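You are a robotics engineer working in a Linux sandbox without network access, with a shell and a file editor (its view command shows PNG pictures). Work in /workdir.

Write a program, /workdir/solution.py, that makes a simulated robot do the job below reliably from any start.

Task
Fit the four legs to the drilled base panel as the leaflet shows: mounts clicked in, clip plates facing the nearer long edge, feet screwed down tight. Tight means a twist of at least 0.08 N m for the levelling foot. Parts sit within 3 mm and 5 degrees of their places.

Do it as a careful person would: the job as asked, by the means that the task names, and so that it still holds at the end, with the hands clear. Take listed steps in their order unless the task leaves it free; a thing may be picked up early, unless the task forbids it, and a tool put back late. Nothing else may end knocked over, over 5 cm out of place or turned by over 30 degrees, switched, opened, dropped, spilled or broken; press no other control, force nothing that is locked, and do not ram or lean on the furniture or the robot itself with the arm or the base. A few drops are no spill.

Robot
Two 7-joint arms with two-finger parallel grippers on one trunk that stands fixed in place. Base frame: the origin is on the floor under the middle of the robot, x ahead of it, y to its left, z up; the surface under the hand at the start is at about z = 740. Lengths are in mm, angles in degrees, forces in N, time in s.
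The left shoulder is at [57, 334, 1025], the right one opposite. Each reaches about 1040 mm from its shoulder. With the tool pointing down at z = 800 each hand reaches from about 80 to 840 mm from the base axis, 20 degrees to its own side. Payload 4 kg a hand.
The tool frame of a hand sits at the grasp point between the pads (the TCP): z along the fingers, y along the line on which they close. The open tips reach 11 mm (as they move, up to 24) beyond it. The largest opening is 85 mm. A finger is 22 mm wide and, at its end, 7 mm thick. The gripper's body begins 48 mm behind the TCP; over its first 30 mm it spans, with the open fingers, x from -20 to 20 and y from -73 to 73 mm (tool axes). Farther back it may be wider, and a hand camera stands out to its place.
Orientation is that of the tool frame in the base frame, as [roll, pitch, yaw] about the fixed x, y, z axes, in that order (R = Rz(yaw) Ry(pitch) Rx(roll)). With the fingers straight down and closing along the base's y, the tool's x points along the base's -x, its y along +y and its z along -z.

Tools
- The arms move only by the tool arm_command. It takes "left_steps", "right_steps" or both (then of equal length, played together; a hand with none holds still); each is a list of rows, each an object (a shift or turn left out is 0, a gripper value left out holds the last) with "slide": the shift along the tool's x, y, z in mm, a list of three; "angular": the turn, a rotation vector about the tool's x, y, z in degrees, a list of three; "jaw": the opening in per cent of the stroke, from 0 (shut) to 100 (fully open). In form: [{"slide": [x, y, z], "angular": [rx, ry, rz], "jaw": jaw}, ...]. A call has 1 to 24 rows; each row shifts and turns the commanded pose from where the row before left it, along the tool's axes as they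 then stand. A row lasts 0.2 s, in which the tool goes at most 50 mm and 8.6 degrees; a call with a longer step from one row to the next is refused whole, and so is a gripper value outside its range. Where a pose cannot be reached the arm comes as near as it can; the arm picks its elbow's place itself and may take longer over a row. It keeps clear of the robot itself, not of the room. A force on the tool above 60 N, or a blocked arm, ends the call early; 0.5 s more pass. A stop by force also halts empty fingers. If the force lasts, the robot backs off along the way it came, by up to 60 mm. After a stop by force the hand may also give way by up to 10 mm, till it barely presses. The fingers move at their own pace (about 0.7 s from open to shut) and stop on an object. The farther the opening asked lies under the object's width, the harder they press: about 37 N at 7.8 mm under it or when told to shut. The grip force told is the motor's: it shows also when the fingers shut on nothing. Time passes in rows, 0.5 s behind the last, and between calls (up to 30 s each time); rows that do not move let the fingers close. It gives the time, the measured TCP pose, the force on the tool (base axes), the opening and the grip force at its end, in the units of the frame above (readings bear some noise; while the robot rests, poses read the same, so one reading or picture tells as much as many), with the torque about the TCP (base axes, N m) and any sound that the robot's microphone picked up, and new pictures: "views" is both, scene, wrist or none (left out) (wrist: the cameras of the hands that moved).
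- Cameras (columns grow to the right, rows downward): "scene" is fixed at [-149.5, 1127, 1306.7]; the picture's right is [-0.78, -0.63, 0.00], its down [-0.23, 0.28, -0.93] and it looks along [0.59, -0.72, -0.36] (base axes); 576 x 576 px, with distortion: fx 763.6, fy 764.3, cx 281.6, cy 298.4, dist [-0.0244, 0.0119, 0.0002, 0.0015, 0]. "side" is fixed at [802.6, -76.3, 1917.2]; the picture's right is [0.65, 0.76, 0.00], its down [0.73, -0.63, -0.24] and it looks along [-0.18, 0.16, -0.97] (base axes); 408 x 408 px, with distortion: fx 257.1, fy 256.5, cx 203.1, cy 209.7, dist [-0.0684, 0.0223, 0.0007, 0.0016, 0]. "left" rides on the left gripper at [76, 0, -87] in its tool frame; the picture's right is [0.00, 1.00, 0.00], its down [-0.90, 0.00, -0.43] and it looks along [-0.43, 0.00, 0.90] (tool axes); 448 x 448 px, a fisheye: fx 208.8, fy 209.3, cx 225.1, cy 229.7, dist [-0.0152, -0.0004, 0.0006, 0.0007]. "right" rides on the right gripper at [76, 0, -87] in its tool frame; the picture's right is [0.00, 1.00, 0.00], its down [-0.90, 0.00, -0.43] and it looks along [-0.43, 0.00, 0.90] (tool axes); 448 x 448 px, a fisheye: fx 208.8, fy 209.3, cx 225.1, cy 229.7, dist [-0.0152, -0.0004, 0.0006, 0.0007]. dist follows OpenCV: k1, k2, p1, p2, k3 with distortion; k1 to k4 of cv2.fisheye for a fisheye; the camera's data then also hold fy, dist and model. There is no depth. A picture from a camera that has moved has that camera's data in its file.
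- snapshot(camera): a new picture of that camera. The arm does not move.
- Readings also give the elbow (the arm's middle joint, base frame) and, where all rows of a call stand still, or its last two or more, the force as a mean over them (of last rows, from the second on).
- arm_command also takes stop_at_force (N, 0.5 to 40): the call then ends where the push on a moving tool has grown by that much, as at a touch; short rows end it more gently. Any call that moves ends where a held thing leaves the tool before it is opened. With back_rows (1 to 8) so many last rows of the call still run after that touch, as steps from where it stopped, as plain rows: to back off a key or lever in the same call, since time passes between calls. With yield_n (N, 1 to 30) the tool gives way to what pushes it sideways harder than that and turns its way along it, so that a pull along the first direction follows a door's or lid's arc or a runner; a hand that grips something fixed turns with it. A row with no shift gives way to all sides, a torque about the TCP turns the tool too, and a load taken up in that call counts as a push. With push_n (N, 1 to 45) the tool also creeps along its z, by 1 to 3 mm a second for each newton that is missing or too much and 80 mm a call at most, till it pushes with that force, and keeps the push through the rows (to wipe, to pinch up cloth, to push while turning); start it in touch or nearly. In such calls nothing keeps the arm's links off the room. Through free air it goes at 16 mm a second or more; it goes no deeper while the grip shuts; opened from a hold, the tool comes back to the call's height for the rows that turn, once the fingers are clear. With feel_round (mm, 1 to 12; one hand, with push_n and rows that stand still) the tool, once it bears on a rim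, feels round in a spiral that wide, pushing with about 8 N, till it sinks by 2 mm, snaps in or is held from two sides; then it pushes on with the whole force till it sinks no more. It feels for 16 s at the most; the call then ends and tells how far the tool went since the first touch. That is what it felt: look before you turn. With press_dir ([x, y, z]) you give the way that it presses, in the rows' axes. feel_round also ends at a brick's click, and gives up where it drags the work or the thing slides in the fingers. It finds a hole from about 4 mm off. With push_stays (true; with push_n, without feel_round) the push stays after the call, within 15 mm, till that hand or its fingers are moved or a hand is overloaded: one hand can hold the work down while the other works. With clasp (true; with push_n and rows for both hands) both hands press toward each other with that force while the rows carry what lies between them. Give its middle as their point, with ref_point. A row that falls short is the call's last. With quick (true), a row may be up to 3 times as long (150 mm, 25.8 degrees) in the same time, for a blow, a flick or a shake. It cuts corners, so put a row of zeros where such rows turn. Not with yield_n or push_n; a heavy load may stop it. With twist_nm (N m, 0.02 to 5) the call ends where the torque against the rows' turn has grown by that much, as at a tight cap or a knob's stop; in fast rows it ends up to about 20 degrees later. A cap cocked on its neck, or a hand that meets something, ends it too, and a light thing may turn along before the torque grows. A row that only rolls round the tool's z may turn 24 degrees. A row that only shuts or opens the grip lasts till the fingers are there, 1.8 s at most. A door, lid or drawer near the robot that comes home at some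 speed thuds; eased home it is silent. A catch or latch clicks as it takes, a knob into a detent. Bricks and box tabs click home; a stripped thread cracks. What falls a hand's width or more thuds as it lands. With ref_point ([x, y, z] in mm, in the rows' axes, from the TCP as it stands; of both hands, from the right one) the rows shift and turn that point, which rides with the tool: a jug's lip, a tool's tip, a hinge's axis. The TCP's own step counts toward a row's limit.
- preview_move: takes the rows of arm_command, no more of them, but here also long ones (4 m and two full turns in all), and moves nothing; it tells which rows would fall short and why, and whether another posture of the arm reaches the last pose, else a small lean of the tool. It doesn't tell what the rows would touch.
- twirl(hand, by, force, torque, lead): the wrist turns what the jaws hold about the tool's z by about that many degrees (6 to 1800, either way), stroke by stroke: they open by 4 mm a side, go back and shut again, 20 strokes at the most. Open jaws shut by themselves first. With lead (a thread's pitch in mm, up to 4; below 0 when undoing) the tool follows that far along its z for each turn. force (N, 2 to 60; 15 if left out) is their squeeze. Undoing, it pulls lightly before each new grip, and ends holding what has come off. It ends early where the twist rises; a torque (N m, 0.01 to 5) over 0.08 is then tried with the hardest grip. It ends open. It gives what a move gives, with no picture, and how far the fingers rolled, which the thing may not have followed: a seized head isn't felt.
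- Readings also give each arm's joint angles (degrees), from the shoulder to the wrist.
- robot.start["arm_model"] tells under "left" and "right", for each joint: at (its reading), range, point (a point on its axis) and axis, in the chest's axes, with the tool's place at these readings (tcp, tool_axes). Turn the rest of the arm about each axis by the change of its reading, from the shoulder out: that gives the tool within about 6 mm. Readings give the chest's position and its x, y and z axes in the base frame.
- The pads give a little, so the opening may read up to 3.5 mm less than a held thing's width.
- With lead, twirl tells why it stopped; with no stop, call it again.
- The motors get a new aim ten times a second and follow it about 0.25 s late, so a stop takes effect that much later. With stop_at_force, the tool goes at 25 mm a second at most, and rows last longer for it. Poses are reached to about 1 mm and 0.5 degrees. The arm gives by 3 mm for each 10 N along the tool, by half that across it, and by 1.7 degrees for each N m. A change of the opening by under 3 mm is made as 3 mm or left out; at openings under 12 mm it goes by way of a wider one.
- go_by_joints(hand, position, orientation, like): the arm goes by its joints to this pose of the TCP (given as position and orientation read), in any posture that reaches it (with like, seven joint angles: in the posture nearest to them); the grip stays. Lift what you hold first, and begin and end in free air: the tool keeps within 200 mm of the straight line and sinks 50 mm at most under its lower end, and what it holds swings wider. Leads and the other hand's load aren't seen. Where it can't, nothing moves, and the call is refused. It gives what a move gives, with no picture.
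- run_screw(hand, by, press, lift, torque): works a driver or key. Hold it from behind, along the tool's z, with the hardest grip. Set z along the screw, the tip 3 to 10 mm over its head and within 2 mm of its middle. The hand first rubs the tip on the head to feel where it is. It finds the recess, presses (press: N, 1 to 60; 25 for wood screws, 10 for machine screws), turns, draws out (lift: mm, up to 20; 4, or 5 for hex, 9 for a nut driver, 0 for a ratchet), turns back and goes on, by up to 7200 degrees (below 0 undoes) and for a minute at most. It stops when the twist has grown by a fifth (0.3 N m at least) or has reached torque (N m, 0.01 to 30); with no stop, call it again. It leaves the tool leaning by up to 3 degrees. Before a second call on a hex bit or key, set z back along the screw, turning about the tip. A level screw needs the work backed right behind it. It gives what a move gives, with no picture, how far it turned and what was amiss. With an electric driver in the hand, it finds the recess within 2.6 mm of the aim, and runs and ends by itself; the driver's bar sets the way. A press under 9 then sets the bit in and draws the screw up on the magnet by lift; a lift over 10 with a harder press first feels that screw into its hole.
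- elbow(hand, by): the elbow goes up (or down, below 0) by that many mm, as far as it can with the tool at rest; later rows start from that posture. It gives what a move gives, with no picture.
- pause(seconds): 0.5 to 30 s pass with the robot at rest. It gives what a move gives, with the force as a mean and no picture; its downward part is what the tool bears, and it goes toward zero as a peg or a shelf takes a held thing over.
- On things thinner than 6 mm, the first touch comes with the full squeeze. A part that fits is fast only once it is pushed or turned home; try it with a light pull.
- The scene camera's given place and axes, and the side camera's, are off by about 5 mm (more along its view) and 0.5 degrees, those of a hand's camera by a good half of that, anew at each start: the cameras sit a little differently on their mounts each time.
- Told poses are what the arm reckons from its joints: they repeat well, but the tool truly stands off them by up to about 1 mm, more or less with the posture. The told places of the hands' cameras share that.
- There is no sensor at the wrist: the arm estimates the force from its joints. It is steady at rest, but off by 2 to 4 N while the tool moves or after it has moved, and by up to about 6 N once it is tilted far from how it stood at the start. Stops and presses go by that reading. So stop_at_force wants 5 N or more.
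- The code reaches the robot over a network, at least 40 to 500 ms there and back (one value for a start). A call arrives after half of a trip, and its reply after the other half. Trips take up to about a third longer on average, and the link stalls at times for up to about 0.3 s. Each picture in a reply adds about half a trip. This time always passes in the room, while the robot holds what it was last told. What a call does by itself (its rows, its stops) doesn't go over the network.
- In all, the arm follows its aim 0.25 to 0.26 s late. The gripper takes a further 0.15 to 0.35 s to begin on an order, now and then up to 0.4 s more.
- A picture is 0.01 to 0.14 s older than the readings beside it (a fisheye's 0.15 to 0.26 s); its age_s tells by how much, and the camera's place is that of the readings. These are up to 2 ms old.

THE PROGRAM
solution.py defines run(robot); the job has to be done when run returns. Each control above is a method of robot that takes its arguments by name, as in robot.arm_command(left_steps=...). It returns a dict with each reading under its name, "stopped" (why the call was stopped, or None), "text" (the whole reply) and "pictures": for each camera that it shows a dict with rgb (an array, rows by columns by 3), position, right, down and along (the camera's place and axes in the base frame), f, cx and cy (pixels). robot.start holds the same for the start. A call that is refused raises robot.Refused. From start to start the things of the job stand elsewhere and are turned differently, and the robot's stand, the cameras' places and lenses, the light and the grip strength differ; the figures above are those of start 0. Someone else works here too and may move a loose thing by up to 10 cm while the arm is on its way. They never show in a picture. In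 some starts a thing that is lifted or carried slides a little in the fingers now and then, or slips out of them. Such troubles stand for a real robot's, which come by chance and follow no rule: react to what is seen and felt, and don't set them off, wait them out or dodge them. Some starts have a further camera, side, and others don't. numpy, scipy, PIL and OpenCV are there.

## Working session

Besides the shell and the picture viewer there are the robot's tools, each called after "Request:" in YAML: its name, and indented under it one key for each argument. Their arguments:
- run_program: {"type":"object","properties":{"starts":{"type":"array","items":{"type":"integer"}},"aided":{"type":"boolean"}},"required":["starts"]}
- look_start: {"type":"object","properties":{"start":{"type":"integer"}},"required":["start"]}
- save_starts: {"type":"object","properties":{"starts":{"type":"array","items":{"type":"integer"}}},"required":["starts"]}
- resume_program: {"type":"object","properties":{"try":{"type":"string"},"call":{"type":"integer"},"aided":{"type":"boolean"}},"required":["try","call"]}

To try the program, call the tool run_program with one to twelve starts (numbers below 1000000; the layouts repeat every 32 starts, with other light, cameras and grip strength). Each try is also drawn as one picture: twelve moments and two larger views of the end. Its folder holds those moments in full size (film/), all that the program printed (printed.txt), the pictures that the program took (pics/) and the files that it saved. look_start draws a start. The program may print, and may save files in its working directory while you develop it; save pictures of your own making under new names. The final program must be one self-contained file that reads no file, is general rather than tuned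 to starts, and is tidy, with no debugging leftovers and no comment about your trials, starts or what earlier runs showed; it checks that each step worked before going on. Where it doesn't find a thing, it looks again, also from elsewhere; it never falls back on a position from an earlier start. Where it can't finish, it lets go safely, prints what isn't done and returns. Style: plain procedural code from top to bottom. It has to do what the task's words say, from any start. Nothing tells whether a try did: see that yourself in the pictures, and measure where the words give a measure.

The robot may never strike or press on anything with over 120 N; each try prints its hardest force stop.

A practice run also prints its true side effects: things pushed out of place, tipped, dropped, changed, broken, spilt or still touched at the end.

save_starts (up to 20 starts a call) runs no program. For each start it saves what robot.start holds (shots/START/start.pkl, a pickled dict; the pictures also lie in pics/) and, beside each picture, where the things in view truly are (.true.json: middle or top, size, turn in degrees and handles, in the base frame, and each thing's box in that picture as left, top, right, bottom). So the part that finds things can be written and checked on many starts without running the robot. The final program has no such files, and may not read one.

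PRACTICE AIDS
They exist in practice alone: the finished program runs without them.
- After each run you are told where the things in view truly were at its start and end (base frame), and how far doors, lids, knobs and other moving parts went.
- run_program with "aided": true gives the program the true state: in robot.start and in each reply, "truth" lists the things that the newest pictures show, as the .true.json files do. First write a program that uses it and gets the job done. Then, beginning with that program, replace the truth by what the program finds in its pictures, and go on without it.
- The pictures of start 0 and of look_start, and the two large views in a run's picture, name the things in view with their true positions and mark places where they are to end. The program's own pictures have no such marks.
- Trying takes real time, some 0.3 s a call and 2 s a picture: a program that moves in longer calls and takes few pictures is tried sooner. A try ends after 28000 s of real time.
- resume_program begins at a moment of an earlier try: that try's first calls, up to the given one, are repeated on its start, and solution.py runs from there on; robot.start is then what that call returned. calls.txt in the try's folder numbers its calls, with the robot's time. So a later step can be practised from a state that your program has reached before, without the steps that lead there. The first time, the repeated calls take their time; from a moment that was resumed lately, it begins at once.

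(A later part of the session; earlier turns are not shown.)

```bash
cd /workdir && cat mot.py
```

```text
# ---------------------------------------------------------------- moving an arm

SIDE = {"left": 1, "right": -1}
DOWN = np.diag([-1.0, 1.0, -1.0])
UPPER_ARM, FOREARM, WRIST, SPAN = 421.0, 315.0, 309.5, 730.0
HAND_BACK = [prism(disc(48, corners=12), -370, -76), prism(oblong(30, 105, -28, 28), -130, -66)]

state = {"hand": "right", "surveys": 0, "changes": [], "avoided": [], "tried": []}
optics = {}
bench = {}
things = []
held = {}


class Trouble(Exception):
    """A step did not work out; it can be tried again."""


def note(reply):
    state.update(reply)
    if "snap" in reply.get("text", ""):
        state["clicked"] = True
    return reply


def other(hand):
    return "left" if hand == "right" else "right"


def tool_pose(hand):
    return frame(state[hand + "_position"], Rotation.from_euler("xyz", state[hand + "_orientation"], degrees=True).as_matrix())


def gap_of(hand):
    return round(state[hand + "_finger_gap"])


def pointing(position, yaw, tilt=(0, 0, 0)):
    """A tool pose: fingers down and camera toward the robot, then turned by yaw, then tilted."""
    return frame(position, turn(tilt) @ turn((0, 0, yaw)) @ DOWN)


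def raised(T, height):
    return frame((0, 0, height)) @ T


def shoulder(hand):
    return np.asarray(state["chest position"]) + np.array([60, 330 * SIDE[hand], 0]) @ np.asarray(state["chest axes"])


def bearing(hand, position):
    x, y, _ = position - shoulder(hand)
    return np.degrees(np.arctan2(y, x))


def waypoint(hand, T, roll=172):
    """A tool pose as position, yaw and tilt, with the yaw counted so that the wrist's roll is nearest to this one."""
    axis = np.cross((0, 0, -1), T[:3, 2])
    tilt = unit(axis) * np.degrees(np.arctan2(np.linalg.norm(axis), -T[2, 2]))
    near = bearing(hand, apply(T, (0, 0, -WRIST))) + SIDE[hand] * roll
    return np.r_[T[:3, 3], near + wrap(heading(turn(-tilt) @ T[:3, :3] @ DOWN) - near), tilt]


def here(hand):
    return waypoint(hand, tool_pose(hand), 172 - state[hand + "_joint angles"][6])


def within_reach(hand, T):
    """The pose, leaning outward about the TCP by as much as the arm's length asks."""
    wrist, root = -T[:3, 2], shoulder(hand) - T[:3, 3]
    far = np.linalg.norm(root)
    widest = np.arccos(np.clip((WRIST ** 2 + far ** 2 - SPAN ** 2) / (2 * WRIST * far), -1, 1))
    excess = max(np.degrees(np.arccos(wrist @ root / far) - widest), 0)
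    return frame(T[:3, 3], turn(excess * unit(np.cross(wrist, root))) @ T[:3, :3])


def strain(hand, T, beyond=0):
    """How awkward a tool pose is for the arm; infinite if it is out of reach by more than beyond."""
    wrist = apply(T, (0, 0, -WRIST))
    span = np.linalg.norm(wrist - shoulder(hand))
    if not 290 < span < SPAN + beyond or T[2, 2] > -0.48:
        return np.inf
    point = waypoint(hand, T)
    roll, tilt = abs(SIDE[hand] * (point[3] - bearing(hand, wrist)) - 172), np.linalg.norm(point[4:])
    elbow = np.arccos(min((FOREARM ** 2 + span ** 2 - UPPER_ARM ** 2) / (2 * FOREARM * span), 1))
    bend = np.degrees(np.arccos(unit(wrist - shoulder(hand)) @ T[:3, 2]) - 0.7 * elbow)
    if roll > 168 - tilt / 3 or bend > 110:
        return np.inf
    return (max(span - 660, 0) / 35) ** 2 + 2 * (roll / 168) ** 4 + tilt / 10


def between(corners, step):
    """Waypoints along the corners, a row apart."""
    points = [corners[0]]
    for a, b in zip(corners, corners[1:]):
        length = max(np.linalg.norm(b[:3] - a[:3]) / step, (abs(b[3] - a[3]) + np.linalg.norm(b[4:] - a[4:])) / 8)
        points += list(np.linspace(a, b, int(length + 0.99) + 1)[1:])
    return np.array(points)


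def pose_at(hand, point):
    return within_reach(hand, pointing(point[:3], point[3], point[4:]))


def rows_along(T, poses):
    rows = []
    for goal in poses:
        while T is not goal:
            change = np.linalg.inv(T) @ goal
            slide, angular = change[:3, 3], Rotation.from_matrix(change[:3, :3]).as_rotvec(degrees=True)
            parts = np.ceil(max(np.linalg.norm(slide) / 49, np.linalg.norm(angular) / 8.5, 1))
            rows.append({"slide": (slide / parts).tolist(), "angular": (angular / parts).tolist()})
            T = goal if parts == 1 else T @ frame(slide / parts, turn(angular / parts))
    return rows


def play(robot, hand, rows, **options):
    """Runs the rows; gives the reason if they were stopped. Raises Trouble if what was held is gone."""
    state["hand"] = hand
    for i in range(0, len(rows), 24):
        reply = note(robot.arm_command(**{hand + "_steps": rows[i:i + 24]}, **options))
        log('play', hand, reply, options)
        if held and ("left the tool" in (reply["stopped"] or "") or gap_of(hand) < held["width"] - 8):
            held.clear()
            raise Trouble("the part slipped out of the fingers")
        if reply["stopped"]:
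            return reply["stopped"]
    return None


def follow(robot, hand, points, **options):
    return play(robot, hand, rows_along(tool_pose(hand), [pose_at(hand, p) for p in points]) + [{}], **options)


def move(robot, hand, goal, step=25, **options):
    """Goes straight to a pose nearby."""
    start, end = here(hand), waypoint(hand, goal)
    end[3] = start[3] + wrap(end[3] - start[3])
    return follow(robot, hand, between([start, end], step)[1:], **options)


def set_jaws(robot, hand, gap):
    play(robot, hand, [{"jaw": min(gap / 0.85, 100)}])


def press(robot, hand, force, rows, **options):
    """Pushes straight down with this force while the rows run."""
    down = -tool_pose(hand)[2, :3]
    return play(robot, hand, rows, push_n=force, press_dir=down.tolist(), **options)

# ---------------------------------------------------------------- keeping clear

def obstacles(but=()):
    """Points on all that stands on the table, but for these things."""
    clouds = [apply(t["T"], wire(t["kind"])) for t in things if not any(t is b for b in but)]
    return np.concatenate(clouds + [bench["fixtures"], apply(upright(*bench["panel"]), BLOCKS["wire"])])


def clearance(solids, T, cloud):
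    """How near the solids placed at T come to the points, up to 30 mm."""
    points = apply(np.linalg.inv(T), cloud)
    points = points[(np.abs(points[:, :2]).max(1) < 140) & (points[:, 2] < 130) & (points[:, 2] > -400)]
    return min((points @ s["normals"].T - s["offsets"]).max(1).min(initial=30) for s in solids)


def load_solid(kind, hold):
    """A box round the part held, in the tool frame."""
    points = apply(hold, wire(kind))
    low, high = points.min(0), points.max(0)
    return prism(oblong(low[0], high[0], low[1], high[1]), low[2], high[2])


def headroom(solids, T, cloud, margin):
    """How far the solids placed at T have to rise to clear the ground and the points by this margin."""
    corners = apply(T, np.concatenate([s["corners"] for s in solids]))
    rise = np.max(ground(bench["panel"], corners) + margin - corners[:, 2])
    near = np.all((cloud[:, :2] > corners[:, :2].min(0) - margin) & (cloud[:, :2] < corners[:, :2].max(0) + margin), axis=1)
    points = apply(np.linalg.inv(T), cloud[near])
    for s in solids:
        rate = -s["normals"] @ T[2, :3]
        rate = np.where(np.abs(rate) < 1e-9, 1e-9, rate)
        t = (s["offsets"] + margin - points @ s["normals"].T) / rate
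        enters, leaves = t[:, rate < 0].max(1), t[:, rate > 0].min(1)
        rise = leaves[enters < leaves].max(initial=rise)
    return rise


def skim(hand, corners, solids, cloud, floor, step):
    """Waypoints over the corners, no lower than floor and just high enough to clear what lies under them."""
    points = between([np.r_[c[:2], floor, c[3:]] for c in corners], step)
    for _ in range(2):
        points[:, 2] += [max(headroom(solids, pose_at(hand, p), cloud, 11), 0) for p in points]
    apart = np.abs(np.arange(len(points))[:, None] - np.arange(len(points)))
    points[:, 2] = np.max(points[:, 2] - step * np.maximum(apart - 1, 0), axis=1)
    return points


def exposure(points):
    """How much harm a part could take that fell on this way: from high up, or near the table's edges."""
    local = apply(np.linalg.inv(upright(*bench["panel"])), points[:, :3])
    inside = np.minimum(local[:, 0] + 200, 600 - np.abs(local[:, 1]))
    return np.sum(local[:, 2] + 150 * np.exp(-inside / 70))


def travel(robot, hand, goal, load=None):
    """Takes the hand to a pose: up, across and down. What lies beside the leaflet is left and approached from the
    front. An empty hand passes over all the parts; a load is carried slowly and low, round what stands tall."""
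    start, end, cloud = here(hand), waypoint(hand, goal), obstacles()
    solids = hand_solids(gap_of(hand)) + HAND_BACK + ([load] if load else [])
    front = bench["panel"][0] + 100
    a, b = (np.r_[min(point[0], front), point[1:]] for point in (start, end))
    if np.linalg.norm(end[:2] - start[:2]) < 30:
        a, b = start, end
    if load:
        aside = np.r_[unit(np.array([b[1] - a[1], a[0] - b[0]])), np.zeros(5)]
        middles = [(a + b) / 2 + offset * aside for offset in (0, -40, 40, -80, 80, -120, 120)]
        step, floor = 24, min(start[2], end[2])
        points = min((skim(hand, [start, a, m, b, end], solids, cloud, floor, step)
                      for m in middles[:1] + [m for m in middles[1:] if m[0] < front]), key=exposure)
    else:
        step = 45
        points = skim(hand, [start, a, b, end], solids, cloud, max(start[2], end[2], TABLE + 145), step)
    log('travel', hand, points, load)
    stopped = follow(robot, hand, np.r_[between([start, points[0]], step)[1:], points, between([points[-1], end], step)])
    miss = np.linalg.inv(tool_pose(hand)) @ within_reach(hand, goal)
    if stopped or np.linalg.norm(miss[:3, 3]) > 8 or Rotation.from_matrix(miss[:3, :3]).magnitude() > 0.1:
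        raise Trouble("the %s arm did not get to its place (%s)" % (hand, stopped or "out of reach"))


def station(hand, x, y, height, roll, tilt=0):
    """A pose over the table, from the panel's middle toward the hand's own side, leaning outward by tilt."""
    position = np.r_[bench["panel"][:2] + (x, SIDE[hand] * y), TABLE + height]
    way = bearing(hand, position)
    return pointing(position, way + SIDE[hand] * roll, turn((0, 0, way)) @ (0, -tilt, 0))


def park(robot, hand):
    goal = station(hand, -190, 440, 250, 120)
    if np.linalg.norm(tool_pose(hand)[:3, 3] - goal[:3, 3]) > 20:
        travel(robot, hand, goal)


def take_over(robot, hand):
    """Gets the other hand out of the way and opens this one."""
    park(robot, other(hand))
    if gap_of(hand) < 80:
        set_jaws(robot, hand, 85)

# ---------------------------------------------------------------- looking

def snap(robot, hand):
    picture = robot.snapshot(camera=hand)["pictures"][hand]
    lens = state.setdefault(hand + " lens", np.linalg.inv(tool_pose(hand)) @ told_pose(picture))
    return dict(picture, tool=tool_pose(hand), lens=lens, gap=gap_of(hand))


def develop(hand, shot):
    cam = camera(shot, optics[hand]["mounting"])
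    return dict(cam, tones=tones(cam, optics[hand]["white"]))


def look(robot, hand):
    return develop(hand, snap(robot, hand))


def shots_from(robot, hand, stations):
    shots = []
    for place in stations:
        travel(robot, hand, station(hand, *place))
        shots.append(snap(robot, hand))
        log('shot', hand, 'station', shots[-1], place)
    return shots


def neighbours(position, but=()):
    """The things near a place, as solids whose outlines are not to be mixed up with those sought."""
    return [(PARTS[t["kind"]]["solids"], t["T"]) for t in things
            if np.linalg.norm(t["T"][:2, 3] - position[:2]) < 220 and not any(t is b for b in but)]


NEAR_VIEWS = [(-40, 250, 245, 10), (-20, 460, 245, 10)]
HOLE_VIEWS = [(-70, 140, 120, 10), (-70, 140, 120, 100), (-70, 140, 120, 190), (0, 120, 120, 280), (90, 120, 130, 190, 25)]
PANEL_VIEWS = [(0, 60, 200, 60), (-40, 130, 200, 170)]
FAR_VIEWS = [(140, 280, 210, 180, 30), (130, 450, 210, 180, 30)]


def find_panel(robot):
    """The panel's rough pose, from what the hands see where they are or from further places."""
    bench.update(panel=np.array([600, 0, PANEL_TOP, 0]), fixtures=np.zeros((0, 3)))
    cams = [camera(snap(robot, hand)) for hand in SIDE]
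    for hand, roll in (("left", 20), ("right", 20), ("left", 110), ("right", 110), (None, None)):
        score, panel = guess_panel(cams)
        if score > 12:
            return panel
        if hand:
            take_over(robot, hand)
            cams += [camera(shot) for shot in shots_from(robot, hand, [(-60, 170 - roll, 260, roll)])]
    raise Trouble("the drilled panel was not found")


def lacking(known):
    return [kind for kind in PARTS if sum(t["kind"] == kind for t in known) < 4]


def recognise(cams, area):
    """Adds the parts that the pictures show in the area to the things; gives the places still unexplained."""
    found, doubts = find_parts(cams, bench, things, area)
    things.extend(t for t in found if t["quality"] > SURE[t["kind"]])
    if lacking(things):
        found, doubts = find_parts(cams, bench, things, area, lacking(things), 0.15)
        for thing in sorted(found, key=lambda t: -t["quality"]):
            things.extend([thing] if thing["kind"] in lacking(things) else [])
    log('things', things)
    return doubts


def within(radius, places):
    return np.any([np.linalg.norm(bench["grid"][..., :2] - p[:2], axis=2) < radius for p in places], 0)


def look_closer(robot, doubts):
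    """While a part is missing, looks at the unexplained places from nearby and from three sides."""
    for place in doubts[:3]:
        if lacking(things):
            x, y = place[:2] - bench["panel"][:2]
            hand = "left" if y > 0 else "right"
            take_over(robot, hand)
            views = [(min(x, 130) - 20, abs(y), 160, roll, 20 * (x > 130)) for roll in (50, 170, 290)]
            recognise([develop(hand, shot) for shot in shots_from(robot, hand, views)], within(70, [place]))


def explore(robot):
    """Finds the panel, calibrates each hand's camera on its holes, and maps the table and the parts."""
    cams = []
    bench["panel"] = find_panel(robot)
    for hand in SIDE:
        take_over(robot, hand)
        shots = shots_from(robot, hand, NEAR_VIEWS + HOLE_VIEWS + FAR_VIEWS)
        mounting, panel, white, miss = calibrate(shots[len(NEAR_VIEWS):-len(FAR_VIEWS)], bench["panel"])
        log('calibrated', hand, mounting, panel, white, miss)
        if miss > 1:
            raise Trouble("the holes in the panel were not seen well enough")
        optics[hand] = {"mounting": mounting, "panel": panel, "white": white}
        cams += [develop(hand, shot) for shot in shots]
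    bench.update(map_bench(cams, np.mean([optics[hand]["panel"] for hand in SIDE], 0)))
    things.clear()
    look_closer(robot, recognise(cams, bench["open"]))


def survey(robot, hand):
    """Looks over the hand's side of the table anew, each time from somewhat different places."""
    take_over(robot, hand)
    state["surveys"] += 1
    shift = 30 * np.array([np.cos(2.4 * state["surveys"]), np.sin(2.4 * state["surveys"])]) - (10, 0)
    places = [(x + shift[0], y + shift[1], *rest) for x, y, *rest in FAR_VIEWS[::-1] + PANEL_VIEWS + NEAR_VIEWS]
    cams = [develop(hand, shot) for shot in shots_from(robot, hand, places)]
    middle = bench["panel"][1]
    things[:] = [t for t in things if t.get("leg") or SIDE[hand] * (middle_of(t["kind"], t["T"])[1] - middle) < -90]
    look_closer(robot, recognise(cams, SIDE[hand] * (bench["grid"][..., 1] - middle) > -110))


def has_changed(cam, around):
    """Whether the picture shows a loose part gone from its place, or one newly come near these places.
    A place that was looked into before is not told again."""
    image = likeness(cam, bench, [])
    changes = find_parts([cam], bench, things, within(130, around), faintest=0.25)[0]
    for thing in things:
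        values = image[silhouette(cam, PARTS[thing["kind"]]["solids"], thing["T"])]
        if not thing.get("leg") and np.count_nonzero(values) > 400 and values.sum() < -0.4 * np.count_nonzero(values):
            changes.append(thing)
    places = [t["T"][:3, 3] for t in changes if all(np.linalg.norm(t["T"][:3, 3] - p) > 30 for p in state["changes"])]
    log('changes', changes, places)
    state["changes"] += places
    return bool(places)
```

```bash
cd /workdir && cat vis.py
```

```text
from functools import lru_cache
from itertools import product

import cv2
import numpy as np
from scipy.optimize import least_squares
from scipy.spatial.transform import Rotation

# ---------------------------------------------------------------- geometry

def turn(vector):
    """Rotation matrix of a rotation vector given in degrees."""
    return Rotation.from_rotvec(np.asarray(vector, float), degrees=True).as_matrix()


def frame(position=(0, 0, 0), rotation=np.eye(3)):
    T = np.eye(4)
    T[:3, :3], T[:3, 3] = rotation, position
    return T


def upright(x, y, z, yaw=0.0):
    return frame((x, y, z), turn((0, 0, yaw)))


def apply(T, points):
    return np.asarray(points, float) @ T[:3, :3].T + T[:3, 3]


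def unit(v):
    return v / (np.linalg.norm(v, axis=-1, keepdims=True) + 1e-12)


def heading(T):
    return np.degrees(np.arctan2(T[1, 0] - T[0, 1], T[0, 0] + T[1, 1]))


def lean(T):
    return np.degrees(np.arccos(np.clip(T[2, 2], -1, 1)))


def wrap(angle, period=360.0):
    return (angle + period / 2) % period - period / 2


def disc(radius, x=0.0, y=0.0, corners=32):
    a = np.arange(corners) * 2 * np.pi / corners
    return np.c_[x + radius * np.cos(a), y + radius * np.sin(a)]


def oblong(x0, x1, y0, y1):
    return np.array([[x0, y0], [x1, y0], [x1, y1], [x0, y1]], float)


def prism(outline, z0, z1):
    """A convex solid: its corners, its faces (normal, offset) and its edges with the two faces they join."""
    k = len(outline)
    i = np.arange(k)
    j = (i + 1) % k
    corners = np.r_[np.c_[outline, np.full(k, z0)], np.c_[outline, np.full(k, z1)]]
    side = unit(np.cross(corners[j] - corners[i], [0, 0, 1]))
    normals = np.r_[side, [[0, 0, -1], [0, 0, 1]]]
    offsets = np.r_[(side * corners[:k]).sum(1), -z0, z1]
    edges = np.r_[np.c_[i, j, i, np.full(k, k)], np.c_[i + k, j + k, i, np.full(k, k + 1)], np.c_[j, j + k, i, j]]
    wire = np.concatenate([np.linspace(a, b, int(np.linalg.norm(b - a) / 6) + 2) for a, b in corners[edges[:, :2]]])
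    return {"corners": corners, "normals": normals, "offsets": offsets, "edges": edges, "wire": np.unique(wire.round(3), axis=0)}


def ring(inner, outer, start, end, z0, z1, pieces=16):
    a = np.radians(np.linspace(start, end, pieces + 1))
    d = np.c_[np.cos(a), np.sin(a)]
    return [prism(np.array([inner * d[i], outer * d[i], outer * d[i + 1], inner * d[i + 1]]), z0, z1)
            for i in range(pieces)]


# Each part upright on its own base: its solids, and the mark on its top (outline, height, +1 if darker inside).
PARTS = {
    "mount": {"solids": [prism(oblong(-34.4, 34.4, -25.3, 25.3), 9, 12.7), prism(disc(21.3), 12.7, 34)]
              + [prism(disc(3.0, x, y, 8), 0, 9) for x in (-27, 27) for y in (-17, 17)],
              "mark": (oblong(-12, 12, -12, 12), 34, 1), "height": 34, "period": 180,
              "rests": [((0, 0, 0), 180), ((180, 0, 0), 180), ((58, 0, 0), 360), ((0, 63, 0), 360),
                        ((101, 0, 0), 360), ((0, 122, 0), 360)]},
    "tube": {"solids": [prism(oblong(-11.4, 11.4, -11.4, 11.4), 0, 20), prism(disc(16.7), 20, 85)],
             "mark": (disc(10.75), 84, 1), "height": 85, "period": 90,
             "rests": [((0, 0, 0), 90), ((90, 0, 0), 360)]},
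    "foot": {"solids": [prism(disc(26.6), 16, 29.5), prism(disc(9, corners=16), 0, 16)],
             "mark": (disc(20.1), 30, -1), "height": 30, "period": 15,
             "rests": [((0, 0, 0), 15), ((180, 0, 0), 15), ((42, 0, 0), 360), ((90, 0, 0), 360)]},
    "clip": {"solids": ring(17.5, 21.3, -140, 140, 0, 16)
             + [prism(oblong(20, 28.3, -6.5, 6.5), 0, 16), prism(oblong(28.3, 30.9, -22.7, 22.7), 0, 16)],
             "mark": None, "height": 16, "period": 360,
             "rests": [((0, 0, 0), 360), ((0, 90, 0), 180), ((0, -90, 0), 180), ((90, 0, 0), 360)]},
}

# ---------------------------------------------------------------- cameras

def told_pose(picture):
    u, _, v = np.linalg.svd(np.array([picture["right"], picture["down"], picture["along"]], float).T)
    return frame(picture["position"], u @ v)


def camera(shot, mounting=np.zeros(6)):
    """A hand camera's picture with its pose: the tool's, then the lens's on the tool, then how it truly sits there."""
    T = shot["tool"] @ shot["lens"] @ frame(mounting[:3], turn(mounting[3:]))
    return dict(shot, T=T, eye=T[:3, 3])


def project(cam, points):
    q = (np.asarray(points, float) - cam["eye"]) @ cam["T"][:3, :3]
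    r = np.hypot(q[..., 0], q[..., 1]) + 1e-9
    t = np.arctan2(r, q[..., 2])
    k = cam["dist"]
    s = t * (1 + t ** 2 * (k[0] + t ** 2 * (k[1] + t ** 2 * (k[2] + t ** 2 * k[3])))) / r
    return np.stack([cam["cx"] + cam["f"] * q[..., 0] * s, cam["cy"] + cam["fy"] * q[..., 1] * s], -1)


def sample(cam, image, points):
    uv = project(cam, points).astype(np.float32)
    return cv2.remap(image, uv[..., 0], uv[..., 1], cv2.INTER_CUBIC)


def blocked(solids, T, eye, points):
    """Which sight lines from the eye through these points meet one of the solids placed at T."""
    back = np.linalg.inv(T)
    o = apply(back, eye)
    d = apply(back, points) - o
    hit = np.zeros(len(points), bool)
    for s in solids:
        rate = d @ s["normals"].T
        t = (s["offsets"] - s["normals"] @ o) / np.where(np.abs(rate) < 1e-9, 1e-9, rate)
        hit |= np.where(rate < 0, t, 0).max(1) < np.where(rate >= 0, t, np.inf).min(1)
    return hit


def along_edges(a, b, middle, eye, spacing=1.5):
    """Points spread along the edges a-b, each with the direction across its edge and away from middle."""
    counts = np.maximum(1, np.round(np.linalg.norm(b - a, axis=1) / spacing)).astype(int)
    k = np.repeat(np.arange(len(a)), counts)
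    share = (np.arange(len(k)) - (np.cumsum(counts) - counts)[k] + 0.5) / counts[k]
    points = a[k] + share[:, None] * (b - a)[k]
    across = np.cross((b - a)[k], unit(points - eye))
    seen = np.linalg.norm(across, axis=1) / np.linalg.norm(b - a, axis=1)[k]
    across = unit(across)
    return points, across * np.sign(((points - middle) * across).sum(1))[:, None], seen


def contour(kind, T, eye):
    """Points on a part's outline and on the mark on its top; sign is 0 on the outline."""
    part, out = PARTS[kind], []
    own_eye = apply(np.linalg.inv(T), eye)
    for s in part["solids"]:
        front = s["normals"] @ own_eye > s["offsets"]
        e = s["edges"][front[s["edges"][:, 2]] != front[s["edges"][:, 3]]]
        c = apply(T, s["corners"])
        out.append(along_edges(c[e[:, 0]], c[e[:, 1]], c.mean(0), eye))
    points, across, seen = (np.concatenate(v) for v in zip(*out))
    keep = ~blocked(part["solids"], T, eye, points + 0.2 * across) & ~blocked(part["solids"], T, eye, points + 2.0 * across)
    points, across, seen, sign = points[keep], across[keep], seen[keep], np.zeros(keep.sum())
    if part["mark"] and unit(own_eye - (0, 0, part["height"]))[2] > 0.3:
        outline, z, bright = part["mark"]
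        c = apply(T, np.c_[outline, np.full(len(outline), z)])
        p, n, w = along_edges(c, np.roll(c, -1, 0), c.mean(0), eye)
        points, across, seen, sign = np.r_[points, p], np.r_[across, n], np.r_[seen, w], np.r_[sign, np.full(len(p), bright)]
    return points, across, seen, sign


def tones(cam, white):
    """Brightness and warmth (red less blue) of a picture, scaled so that the panel's white is 200."""
    image = cv2.GaussianBlur(cam["rgb"].astype(np.float32) * (200 / np.asarray(white, np.float32)), (0, 0), 0.6)
    return np.dstack([image.mean(2), image[..., 0] - image[..., 2]])


def finger_tip(gap):
    """How far the finger tips reach beyond the TCP at this opening."""
    return np.sqrt(57.15 ** 2 - (gap / 2 - 5) ** 2) - 32.1


@lru_cache(maxsize=None)
def hand_solids(gap):
    """The gripper in its tool frame, about 3 mm enlarged."""
    tip, g = finger_tip(gap), gap / 2
    solids = [prism(oblong(-22, 22, -45, 45), -90, -49), prism(disc(40, corners=12), -90, -76)]
    for a, b, x, z0, z1 in ((g - 3, g + 10, 14, tip - 22, tip + 3), (g - 3, g + 16, 15, tip - 40, tip - 22),
                            (g - 5, g + 34, 21, tip - 56, tip - 38), (g / 2 - 3, max(g + 34, 66), 21, -78, tip - 56)):
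        solids += [prism(oblong(-x, x, a, b), z0, z1), prism(oblong(-x, x, -b, -a), z0, z1)]
    return solids


def find_edges(kind, T, cam, reach, others, outline):
    """How far the edges in the picture lie from those of the part at T."""
    points, across, seen, sign = contour(kind, T, cam["eye"])
    keep = np.linalg.norm(project(cam, points) - (cam["cx"], cam["cy"]), axis=1) < 208
    keep &= (sign != 0) | outline
    for solids, place in [(hand_solids(cam["gap"]), cam["tool"])] + others:
        keep &= ~blocked(solids, place, cam["eye"], points + across)
    points, across, seen, sign = points[keep], across[keep], seen[keep], sign[keep]
    if not len(points):
        return points, across, seen, seen, seen, seen
    scale = max(1.0, np.linalg.norm(T[:3, 3] - cam["eye"]) / 190)
    steps = np.arange(-reach - 0.75, reach + 0.76, 0.25)
    profile = sample(cam, cam["tones"], points[:, None] + scale * steps[None, :, None] * across[:, None])
    rise, steps = profile[:, 4:] - profile[:, :-4], steps[2:-2]
    on_white = profile[:, -1:, 1] < 0.15 * profile[:, -1:, 0]
    by_brightness = on_white if kind == "clip" else 1.0
    score = np.where(sign[:, None] == 0, 1.5 * rise[..., 1] + by_brightness * rise[..., 0], 1.5 * sign[:, None] * rise[..., 0])
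    k, i = np.arange(len(points)), np.clip(score.argmax(1), 1, len(steps) - 2)
    a, b, c = score[k, i - 1], score[k, i], score[k, i + 1]
    found = (b >= a) & (b >= c) & (b > 6)
    offset = np.where(found, steps[i] + 0.125 * (a - c) / np.minimum(a - 2 * b + c, -1e-6), 0)
    return points, across, scale * offset, seen / scale ** 2, found * np.minimum(b / 16, 1), np.full(len(points), scale)


def fit_part(kind, T, cams, spread, others=(), outline=True):
    """Moves the part at T onto its edges in the pictures; spread: how far it may be off (mm, degrees).
    Gives the pose and the share of its edges that were found where they should be."""
    start, centre = T, (0, 0, PARTS[kind]["height"] / 2)
    stiffness = 1 / np.r_[spread, 0.2] ** 2
    swell = 0.0
    for reach in (5, 4, 3, 2, 1.5, 1.5, 1.5):
        points, across, offset, seen, found, scale = (np.concatenate(v) for v in zip(
            *[find_edges(kind, T, cam, reach, list(others), outline) for cam in cams]))
        if found.sum() < 12:
            return start, 0.0
        middle = apply(T, centre)
        gone = np.r_[middle - apply(start, centre), Rotation.from_matrix(T[:3, :3] @ start[:3, :3].T).as_rotvec(degrees=True), 0]
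        J = np.c_[across, np.radians(np.cross(points - middle, across)), np.ones(len(points))]
        x = np.r_[np.zeros(6), swell]
        for _ in range(6):
            miss = (offset - J @ x) / scale
            w = 2.0 * seen * found / (1 + (miss / (reach / 4)) ** 2)
            x = np.linalg.solve(J.T @ (J * w[:, None]) + np.diag(stiffness), J.T @ (w * offset) - stiffness * gone)
        swell = x[6]
        T = frame(middle + x[:3], turn(x[3:6])) @ frame(-middle) @ T
    return T, float(np.sum(seen * found * (np.abs(miss) < 0.8)) / seen.sum())


def find_plate(cam, seat):
    """By how many degrees a seated clip's plate is turned from its place, and how clearly its inner edge shows."""
    yaw, out, y = np.meshgrid(np.radians(np.arange(-40, 40.1, 0.5)), np.arange(26.3, 30.4, 0.25), np.r_[-20:-8, 9:21], indexing="ij")

    def light(x):
        points = np.stack([x * np.cos(yaw) - y * np.sin(yaw), x * np.sin(yaw) + y * np.cos(yaw), np.full(y.shape, 16)], -1)
        return sample(cam, cam["tones"], apply(seat, points.reshape(-1, y.shape[2], 3)))[..., 0].reshape(y.shape)
    step = np.log((light(out + 1) + 10) / (light(out - 1) + 10))
    contrast = step.mean(2) - 0.5 * step.std(2)
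    best = np.unravel_index(contrast.argmax(), contrast.shape)
    return np.degrees(yaw[best][0]), contrast[best]

# ---------------------------------------------------------------- the panel

TABLE, PANEL_TOP = 740.0, 756.0
PEGS = np.array([[x, y, 0] for x in (-17, 17) for y in (-27, 27)], float)


def find_spots(cam, centre, half, z, step=0.5):
    """Round dark spots of a drill hole's size on white, on the level z: their places and the white around them."""
    x, y = np.meshgrid(np.arange(-half[0], half[0], step) + centre[0], np.arange(-half[1], half[1], step) + centre[1])
    rgb = sample(cam, cam["rgb"], np.dstack([x, y, np.full(x.shape, z)])).astype(np.float32)
    grey = rgb.mean(2)
    size = int(16 / step) | 1
    around = cv2.morphologyEx(cv2.GaussianBlur(grey, (0, 0), 0.8 / step), cv2.MORPH_CLOSE, np.ones((size, size), np.uint8))
    dark = 1 - grey / np.maximum(around, 1)
    count, _, stats, _ = cv2.connectedComponentsWithStats((dark > 0.2).astype(np.uint8))
    spots, whites, m = [], [], int(2.5 / step)
    for left, top, w, h, area in stats[1:count]:
        if not (18 < area * step ** 2 < 110 and area > 0.6 * w * h and max(w, h) < 1.7 * min(w, h)) or min(left, top) < m:
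            continue
        box = np.s_[top - m:top + h + m, left - m:left + w + m]
        rim = np.concatenate([rgb[box][0], rgb[box][-1], rgb[box][:, 0], rgb[box][:, -1]])
        white = np.median(rim, 0)
        if white.min() < 80 or white[2] < 0.68 * white[0] or rim.mean(1).min() < 0.75 * white.mean():
            continue
        weight = np.clip((dark[box] - 0.1) / 0.25, 0, 1)
        spots.append([np.sum(weight * x[box]) / weight.sum(), np.sum(weight * y[box]) / weight.sum(), z])
        whites.append(white)
    return np.array(spots).reshape(-1, 3), np.array(whites).reshape(-1, 3)


def leg_places(panel):
    """The four legs' frames on the panel (x, y, z, yaw)."""
    return [upright(*panel) @ frame((x, y, 0)) for x in (-88, 88) for y in (-155, 155)]


def panel_holes(panel):
    return np.concatenate([apply(place, PEGS) for place in leg_places(panel)])


def calibrate(shots, panel):
    """How the camera sits on its mount and where the panel lies, from pictures of the holes."""
    seen, whites = [], []
    for shot in shots:
        cam = camera(shot)
        spots, white = find_spots(cam, panel[:2], (133, 210), panel[2])
        if len(spots):
            distance = np.linalg.norm(spots[:, None] - panel_holes(panel), axis=2)
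            good = (distance.min(1) < 14) & (np.linalg.norm(spots - cam["eye"], axis=1) < 320)
            seen.append((shot, distance.argmin(1)[good], project(cam, spots[good])))
            whites.append(white[good])
    if sum(len(uv) for _, _, uv in seen) < 16:
        return np.zeros(6), panel, None, np.inf

    def misses(x):
        holes = panel_holes(x[6:])
        return np.concatenate([(project(camera(s, x[:6]), holes[i]) - uv).ravel() for s, i, uv in seen]
                              + [0.25 * np.r_[x[:6], x[8] - PANEL_TOP] / (3, 3, 4, 0.3, 0.3, 0.3, 0.7)])
    fit = least_squares(misses, np.r_[np.zeros(6), panel], loss="soft_l1", f_scale=0.4)
    return fit.x[:6], fit.x[6:], np.median(np.concatenate(whites), 0), np.sqrt(np.mean(fit.fun ** 2))


def guess_panel(cams):
    """The panel's pose from the pattern of its sixteen holes, and how many of them were seen."""
    spots = np.concatenate([find_spots(cam, (620, 0), (260, 420), PANEL_TOP, 1.0)[0] for cam in cams])
    best = (0, None)
    for a in spots:
        for b in spots:
            d = b - a
            if d[1] > 30 and abs(np.linalg.norm(d) - 54) < 4:
                panel = np.array([0, 0, PANEL_TOP, np.degrees(np.arctan2(-d[0], d[1]))])
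                holes = panel_holes(panel)
                for hole in holes[::2]:
                    miss = np.linalg.norm(holes[:, None] + a - hole - spots, axis=2).min(1)
                    score = np.sum(1 / (1 + (miss / 10) ** 4))
                    if score > best[0]:
                        best = (score, panel + np.r_[a - hole, 0])
    return best


# ---------------------------------------------------------------- finding the parts

BOARD = prism(oblong(-140, 140, -209, 209), -16, 0)
BLOCKS = prism(oblong(-160, 160, -229, 229), -16, 0)
GLIDE = prism(disc(20.1, corners=12), 29.5, 30)
ON_TABLE, FREE = (10, 10, 0.3, 0.1, 0.1, 20), (10, 10, 10, 20, 20, 20)
SURE = {"mount": 0.78, "tube": 0.75, "foot": 0.8, "clip": 0.6}


@lru_cache(maxsize=None)
def wire(kind):
    return np.concatenate([s["wire"] for s in PARTS[kind]["solids"]])


def middle_of(kind, T):
    return apply(T, (0, 0, PARTS[kind]["height"] / 2))


def ground(panel, points):
    """The height of what lies under these points: the panel or the table."""
    local = np.abs(apply(np.linalg.inv(upright(*panel)), points))
    return np.where((local[..., 0] < 140) & (local[..., 1] < 209), panel[2], panel[2] - 16)


def resting(kind, rotation, place):
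    """The pose of a part, turned like this, that touches a level surface with its middle over place."""
    T = frame(rotation=rotation)
    return frame(np.asarray(place) - np.r_[middle_of(kind, T)[:2], apply(T, wire(kind))[:, 2].min()]) @ T


def silhouette(cam, solids, T):
    mask = np.zeros(cam["rgb"].shape[:2], np.uint8)
    for s in solids:
        cv2.fillConvexPoly(mask, cv2.convexHull(np.int32(16 * project(cam, apply(T, s["wire"])))), 1, shift=4)
    return mask > 0


def likeness(cam, bench, known):
    """For each pixel, +1 if it looks like a part, -1 if like the table or the panel, 0 if it tells nothing new."""
    light, warmth = cam["tones"][..., 0], cam["tones"][..., 1]
    on_panel = silhouette(cam, [BOARD], upright(*bench["panel"]))
    white = np.percentile(light[on_panel], 80) if on_panel.sum() > 2000 else 200
    around = cv2.morphologyEx(light, cv2.MORPH_CLOSE, np.ones((13, 13)))
    on_white = np.maximum(np.interp(light / white, (0.4, 0.55, 0.7, 0.85), (1, -0.2, -0.2, -1)), (0.82 - light / (around + 1)) / 0.08)
    dark = np.where(on_panel, np.minimum(on_white, 1), np.clip((190 - light) / 25, 0, 1))
    image = np.minimum(dark, np.clip((0.24 - warmth / (light + 10)) / 0.12, -1, 1))
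    rows, columns = np.indices(light.shape)
    hidden = (np.hypot(columns - cam["cx"], rows - cam["cy"]) > 212) | silhouette(cam, hand_solids(cam["gap"]), cam["tool"])
    for thing in known:
        hidden |= covered(cam, thing["kind"], thing["T"])
    table = np.zeros(light.shape, np.uint8)
    cv2.fillPoly(table, [np.int32(project(cam, bench["outline"]))], 1)
    return np.float32(np.where(hidden | ((table == 0) & (image > 0)), 0, image))


def covered(cam, kind, T):
    return cv2.dilate(np.uint8(silhouette(cam, PARTS[kind]["solids"], T)), np.ones((5, 5), np.uint8)) > 0


def best_cover(kind, T, views):
    """Slides the part at T to where it covers most that looks like a part: the score, its share and the pose."""
    steps = np.arange(-24, 25, 3.0)
    shifts = np.array([[x, y, 0] for x in steps for y in steps])
    score, size, middle = np.zeros(len(shifts)), 1, middle_of(kind, T)
    for cam, image in views:
        pixels = cv2.findNonZero(np.uint8(silhouette(cam, PARTS[kind]["solids"], T)))
        if pixels is None:
            continue
        stride = len(pixels) // 200 + 1
        pixels = pixels[::stride, 0]
        at = np.clip(pixels + np.int32(np.round(project(cam, middle + shifts) - project(cam, middle)))[:, None], 0, len(image) - 1)
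        values = image[at[..., 1], at[..., 0]]
        if kind == "foot" and T[:3, 2] @ (cam["eye"] - middle) > 0:
            pale = silhouette(cam, [GLIDE], T)[pixels[:, 1], pixels[:, 0]]
            values[:, pale] = np.maximum(values[:, pale], 0)
        score, size = score + stride * values.sum(1), size + stride * (values != 0).sum(1)
    best = score.argmax()
    return score[best], score[best] / size[best], frame(shifts[best]) @ T


def ranked(kind, poses, views, weight=1.0):
    """The poses of a part, each slid to its best place, best first and without the poor ones."""
    options = []
    for T in poses:
        score, share, T = best_cover(kind, T, views)
        options.append({"kind": kind, "T": T, "score": score * weight, "share": share})
    best = max(o["score"] for o in options)
    return sorted((o for o in options if o["share"] > 0.3 and o["score"] > 0.6 * best), key=lambda o: -o["score"])


def fitted(option, views, others, spreads):
    T, quality = option["T"], 0.0
    for spread in spreads:
        T, quality = fit_part(option["kind"], T, [cam for cam, _ in views], spread, others)
    if option["kind"] == "clip" and lean(T) > 90:
        T = T @ frame((0, 0, PARTS["clip"]["height"]), turn((180, 0, 0)))
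    return dict(option, T=T, quality=quality)


def identify(seed, views, others, panel, askew):
    """The part that best explains the pictures near a place, or None; those of the kinds askew may lean on something."""
    options = []
    for kind, part in PARTS.items():
        for rest, period in part["rests"]:
            poses = [resting(kind, turn((0, 0, yaw)) @ turn(rest), seed) for yaw in np.arange(0, period, 15)]
            options += ranked(kind, poses, views, 0.9 if any(rest) else 1)[:1]
    options.sort(key=lambda o: -o["score"])
    fits = [fitted(o, views, others, [ON_TABLE]) for o in options[:4] if o["score"] > 0.6 * options[0]["score"]]
    if all(f["quality"] < SURE[f["kind"]] for f in fits):
        tips = [turn((0, 0, way)) @ (angle, 0, 0) for angle in (14, 28) for way in range(0, 360, 60)] + [(0, 0, 0)]
        for o in [o for o in options if o["kind"] in askew][:4]:
            place = middle_of(o["kind"], o["T"])[:2]
            poses = [resting(o["kind"], turn(tip) @ o["T"][:3, :3], (*place, panel[2] - low)) for tip in tips for low in (2, 16)]
            for leaning in ranked(o["kind"], poses, views)[:3]:
                fit = fitted(leaning, views, others, [FREE, FREE])
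                fits.append(dict(fit, quality=fit["quality"] - 0.08))
    return max((f for f in fits if f["quality"] > 0.48), key=lambda f: f["score"] * f["quality"] ** 2, default=None)


def find_parts(cams, bench, known, area, askew=(), faintest=0.12):
    """The parts that the pictures show over the area of the grid, other than the known ones,
    and the places where something unexplained lies."""
    images = [likeness(cam, bench, known) for cam in cams]
    grid = bench["grid"]
    level = grid + (0, 0, 12)
    weights = [np.maximum(unit(cam["eye"] - level)[..., 2], 0) / np.sum((cam["eye"] - level) ** 2, -1) for cam in cams]
    pixels = [np.clip(project(cam, level).round().astype(int), 0, len(cam["rgb"]) - 1) for cam in cams]
    found, doubts, area = [], [], area & bench["open"]
    while True:
        values = np.array([image[at[..., 1], at[..., 0]] for image, at in zip(images, pixels)])
        seen = np.array(weights) * (values != 0)
        heat = cv2.GaussianBlur(np.maximum((seen * values).sum(0) / (seen.sum(0) + 2e-6), 0), (0, 0), 2.5) * area
        i, j = np.unravel_index(heat.argmax(), heat.shape)
        if heat[i, j] < faintest:
            return found, doubts
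        nearby = seen[:, max(i - 5, 0):i + 6, max(j - 5, 0):j + 6].mean((1, 2))
        views = [(cams[k], images[k]) for k in np.argsort(-nearby)[:4] if nearby[k] > 0.1 * nearby.max()]
        others = [(PARTS[t["kind"]]["solids"], t["T"]) for t in known + found if np.linalg.norm(t["T"][:3, 3] - grid[i, j]) < 150]
        thing = identify(grid[i, j], views, others, bench["panel"], askew)
        log('seed', grid[i, j], heat[i, j], thing)
        area &= np.linalg.norm(grid - grid[i, j], axis=2) > 20
        if thing:
            found.append(thing)
            for cam, image in zip(cams, images):
                image[covered(cam, thing["kind"], thing["T"])] = 0
        elif all(np.linalg.norm(grid[i, j] - place) > 60 for place in doubts):
            doubts.append(grid[i, j])


def map_bench(cams, panel):
    """A grid over the table, where on it loose parts can lie, and points on what stands behind and beside that."""
    x, y = np.meshgrid(np.arange(-280, 420, 4.0), np.arange(-700, 701, 4.0), indexing="ij")
    grid = apply(upright(*panel), np.dstack([x, y, np.full(x.shape, -16)]))
    tones_seen = np.array([sample(cam, cam["tones"], grid) for cam in cams])
    grid[..., 2] = ground(panel, grid)
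    bare = (np.sum(tones_seen[..., 1] > 0.3 * (tones_seen[..., 0] + 10), 0) >= 2) | (grid[..., 2] == panel[2])
    bare = (bare | (x < 140)) & (bare.mean(0) > 0.5) & (bare.mean(1) > 0.5)[:, None]
    taken = cv2.morphologyEx(cv2.morphologyEx(cv2.medianBlur(np.uint8(~bare), 9), cv2.MORPH_OPEN, np.ones((17, 17))), cv2.MORPH_CLOSE, np.ones((21, 21)))
    height = np.minimum(7.0 * np.cumsum(taken * (x > 0), axis=0), 280) * taken
    fixtures = [grid[(height > z) & (cv2.erode(height, np.ones((3, 3))) <= z)] + (0, 0, z) for z in range(0, 280, 14)]
    outline = max(cv2.findContours(1 - taken, cv2.RETR_EXTERNAL, cv2.CHAIN_APPROX_NONE)[0], key=len)[:, 0]
    return {"panel": panel, "grid": grid, "open": cv2.dilate(taken, np.ones((5, 5))) == 0,
            "outline": grid[outline[:, 1], outline[:, 0]], "fixtures": np.concatenate(fixtures)}
```

```bash
cd /workdir && cat dev.py build.sh tr.sh t30.py && cat ov.py && cat t16.py && ls runs | tail -30
```

```text
# ---- dev
import pickle, time, traceback, os
np.set_printoptions(precision=2, suppress=True, linewidth=200)
LOG=[]; OUT=[]
def show(T): return f"{T[:3,3].round(1).tolist()} y{heading(T):.1f} t{np.degrees(T[:2,2]).round(1).tolist()}"
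def say(*a):
    line=f"{state.get('time',0):6.1f} "+' '.join(str(x) for x in a)
    with open('trace.txt','a') as f: f.write(line+'\n')
def log(what,*a):
    if what=='start':
        robot=a[0]; snap0=robot.snapshot
        def snapshot(**k):
            r=snap0(**k); state['truth']=r.get('truth'); return r
        try: robot.snapshot=snapshot
        except Exception as e: say('no hook',e)
        state['wall']=time.time()
    elif what=='play':
        h,r,o=a
        extra=[l for l in r['text'].split('\n') if not l.startswith(('left_','right_','time','chest','left j','right j','truth'))]
        extra=[l for l in extra if not l.startswith('stops so far')]
        if o or r['stopped'] or extra:
            o={k:v for k,v in o.items() if k!='press_dir'} if isinstance(o,dict) else o
            say('   ',h[0],o,state[h+'_position'],state[h+'_orientation'],'F',state[h+'_wrist_force'],'gap',state[h+'_finger_gap'],'q4',state[h+'_joint angles'][3],'q7',state[h+'_joint angles'][6],[e[:110] for e in extra])
    elif what=='shot':
        h,tag,cam,info=a
        LOG.append(dict({k:v for k,v in cam.items() if k not in('tones','T','eye')},hand=h,tag=tag,info=info,time=state['time'],truth=state.get('truth'),things=[dict(kind=t['kind'],T=t['T'],leg=bool(t.get('leg'))) for t in things]))
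        if tag=='pick': say(f'#{len(LOG)-1} pick',info[0],show(info[1]),'->',show(info[2]),round(info[3],2))
        elif tag!='station': say(f'#{len(LOG)-1}',tag)
    elif what=='seed':
        t=a[2]
        if t is None or things: say('  seed',a[0],round(float(a[1]),2),t and (t['kind'],show(t['T']),round(t['quality'],2),round(t['share'],2)))
    elif what=='things': say('things',len(a[0]),[(t['kind'][0],int(t['T'][0,3]),int(t['T'][1,3]))+((round(lean(t['T'])),) if lean(t['T'])>5 else ()) for t in a[0] if not t.get('leg')])
    elif what=='plan':
        p=a[1]; say('plan',a[0],round(p['cost'],1),*((p['hand'],p['thing']['kind'],show(p['thing']['T']),'w',p['width'],'pitch',round(180-lean(p['grip'])),'open',p['opening'],'pick',waypoint(p['hand'],p['thing']['T']@p['grip']).round(),'goal',waypoint(p['hand'],p['goal']@p['grip']).round(),'lean',round(lean(p['goal']))) if 'grip' in p else ()))
    elif what=='hold':
        F=frame(rotation=DOWN); say('hold',a[0],show(F@a[1]),'->',show(F@a[2]),round(a[3],2),'alt',round(a[5],2),*(('SLID',show(F@a[4])) if a[6] else ()))
    elif what=='height': say('  at',show(np.linalg.inv(a[1])@a[0]))
    elif what=='seen': say('seen',a[0],show(a[1]),round(a[2],2))
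    elif what=='foot':
        if a[0]=='foot': say('plate after foot',*find_plate(a[1],seat_of(a[2],'clip')))
    elif what=='changes':
        if a[0]: say('changes',[(t['kind'],show(t['T']),round(t.get('quality',0),2),any(t is x for x in things)) for t in a[0]],len(a[1]))
    elif what=='travel':
        if a[2]: say('carry',len(a[1]),'rows z',(a[1][::max(1,len(a[1])//6),2]-TABLE).round().astype(int).tolist())
    elif what=='end':
        pickle.dump(dict(log=LOG,optics=optics,bench=bench),open('log.pkl','wb')); say('end wall',round(time.time()-state['wall']))
    else: say(what,*a)
_print=print
def print(*a,**k):
    if "wall" in state: say("PRINT",*a)
    _print(*a,**k)
_run=run
def run(robot):
    try: _run(robot)
    except Exception:
        print(traceback.format_exc()[-900:]); log('end')
#!/bin/bash
cd /workdir; cat vis.py mot.py job.py dev.py $1 > solution.py; cp solution.py sol.py; python -c "import sol"
#!/bin/bash
# tr.sh run from to
awk -v a=${2:-0} -v b=${3:-99999} '$1+0>=a && $1+0<=b' runs/$1/trace.txt | grep -v "  seed \[" | uniq | sed -e "s/'//g" -e 's/stop_at_force/saf/' -e 's/ \[\]$//' -e 's/, /,/g' -e 's/  */ /g' | cut -c1-${W:-200}
from t26 import *
from t20 import CEN
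import time
from multiprocessing import Pool
sol.log=lambda *a:None
def setup(s,things):
    sol.bench.clear(); sol.bench.update(s['bench']); sol.optics.update(s['optics']); sol.things[:]=things
    sol.state.update({'chest position':[0,0,1025],'chest axes':np.eye(3)})
def desc(p):
    if p['cost']==np.inf: return 'inf'
    h=p['hand']; a=waypoint(h,p['thing']['T']@p['grip']); b=waypoint(h,p['goal']@p['grip'])
    return f"c{p['cost']:.0f} {h[0]} w{p['width']} tilt{np.linalg.norm(a[4:]):.0f}>{np.linalg.norm(b[4:]):.0f} L{lean(p['goal']):.0f} fall{hang(p['goal']@p['grip'],p['width']):.0f}"
if __name__=='__main__':
    s=S[0]; setup(s,[])
    for k in PARTS:
        T=upright(600,400,740); g=[w for w in grips(k,T,(0,))][0]; print(k,g['grip'][:3,3].round(1),round(g['cost'],1))
    for k,p in PARTS.items():
        for rest,_ in p['rests'][1:]:
            out=[]; t0=time.time()
            for pos,yaw in (((560,400),0),((560,400),100),((560,400),200),((700,450),290),((470,330),45),((800,350),150)):
                th={'kind':k,'T':resting(k,turn((0,0,yaw))@turn(rest),(*pos,740))}; setup(s,[th])
                out.append(desc(cheapest(plan_staging(h,th) for h in SIDE)))
            print(k,rest,' | '.join(out),f'{(time.time()-t0)/6:.1f}s')
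import pickle, sys, cv2, numpy as np, importlib
import sol
from sol import *
def load(run):
    L=pickle.load(open(f'runs/{run}/log.pkl','rb'))
    sol.optics.clear(); sol.optics.update(L['optics']); sol.bench.clear(); sol.bench.update(L['bench'])
    return L['log']
def camof(e): return sol.develop(e['hand'],e)
def draw(cam,items,centre=None,half=None,scale=2):
    im=cv2.resize(cam['rgb'],None,fx=scale,fy=scale,interpolation=cv2.INTER_CUBIC).copy()
    for kind,T,col in items:
        p=contour(kind,T,cam['eye'])[0]
        for u,v in (project(cam,p)+0.5)*scale-0.5:
            if 0<=u<im.shape[1] and 0<=v<im.shape[0]: im[int(round(v))%im.shape[0],int(round(u))%im.shape[1]]=col
    if centre is not None:
        u,v=(project(cam,centre)*scale).astype(int); h=half*scale
        im=np.pad(im,((h,h),(h,h),(0,0)))[max(v,0):max(v,0)+2*h,max(u,0):max(u,0)+2*h]
    return im
def save(name,ims,cols=3):
    H=max(i.shape[0] for i in ims); W=max(i.shape[1] for i in ims)
    ims=[np.pad(i,((0,H-i.shape[0]),(0,W-i.shape[1]),(0,0))) for i in ims]
    while len(ims)%cols: ims.append(np.zeros_like(ims[0]))
    cv2.imwrite('v/'+name+'.png',np.vstack([np.hstack(ims[i:i+cols]) for i in range(0,len(ims),cols)])[...,::-1])
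def label(im,t):
    im=np.ascontiguousarray(im); cv2.putText(im,t,(3,14),0,0.5,(255,255,0),1); return im
# offline: plan all moves for the true layouts
import sys,time,pickle,json
import sol
from sol import *
from t11 import pose,D
sol.log=lambda *a:None
st=pickle.load(open('shots/0/start.pkl','rb')); note(st)
for s in map(int,sys.argv[1:]):
    d=D[s]; bench.clear(); bench.update(map_bench(d['cams'],d['panel'])); state.update(middle=d['panel'][:2],front=d['panel'][0]+100)
    for h in SIDE: optics[h]=dict(panel=d['panel'])
    things[:]=[dict(kind=k,T=T) for k,T in map(pose,d['things'])]
    legs=[{"name": ("near " if index < 2 else "far ") + hand, "hand": hand, "fitted": [],"place": leg_places(d['panel'])[index], "facing": 180 if index < 2 else 0} for hand, index in (("left", 1), ("left", 3), ("right", 0), ("right", 2))]
    out=[];t0=time.time()
    def stage(robot,p):
        out.append(f"S{p['cost']:.0f}/{pitch_of(p['grip']):.0f}"); p['thing']['T']=p['goal']
    sol.stage=stage
    for kind in ("mount","tube","clip","foot"):
        legs.reverse(); out.append('|')
        for leg in legs:
            try: p=choose(None,leg,kind,legs)
            except Trouble as e: out.append('FAIL'); continue
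            out.append(f"{p['cost']:.0f}"+(f"/{pitch_of(p['grip']):.0f}" if pitch_of(p['grip'])>1 else '')); p['thing'].update(T=p['goal'],leg=leg); leg['fitted'].append(kind)
    print(s,' '.join(out),f'{time.time()-t0:.0f}s',flush=True)
005_start0
006_start0
007_start0
008_start1
008_start13
008_start5
008_start7
009_start0
009_start12
009_start16
009_start17
009_start18
009_start19
009_start2
009_start23
009_start27
009_start31
010_start0
010_start1
010_start12
010_start17
010_start23
010_start5
011_start2
011_start3
011_start4
011_start6
011_start7
011_start8
011_start9
```

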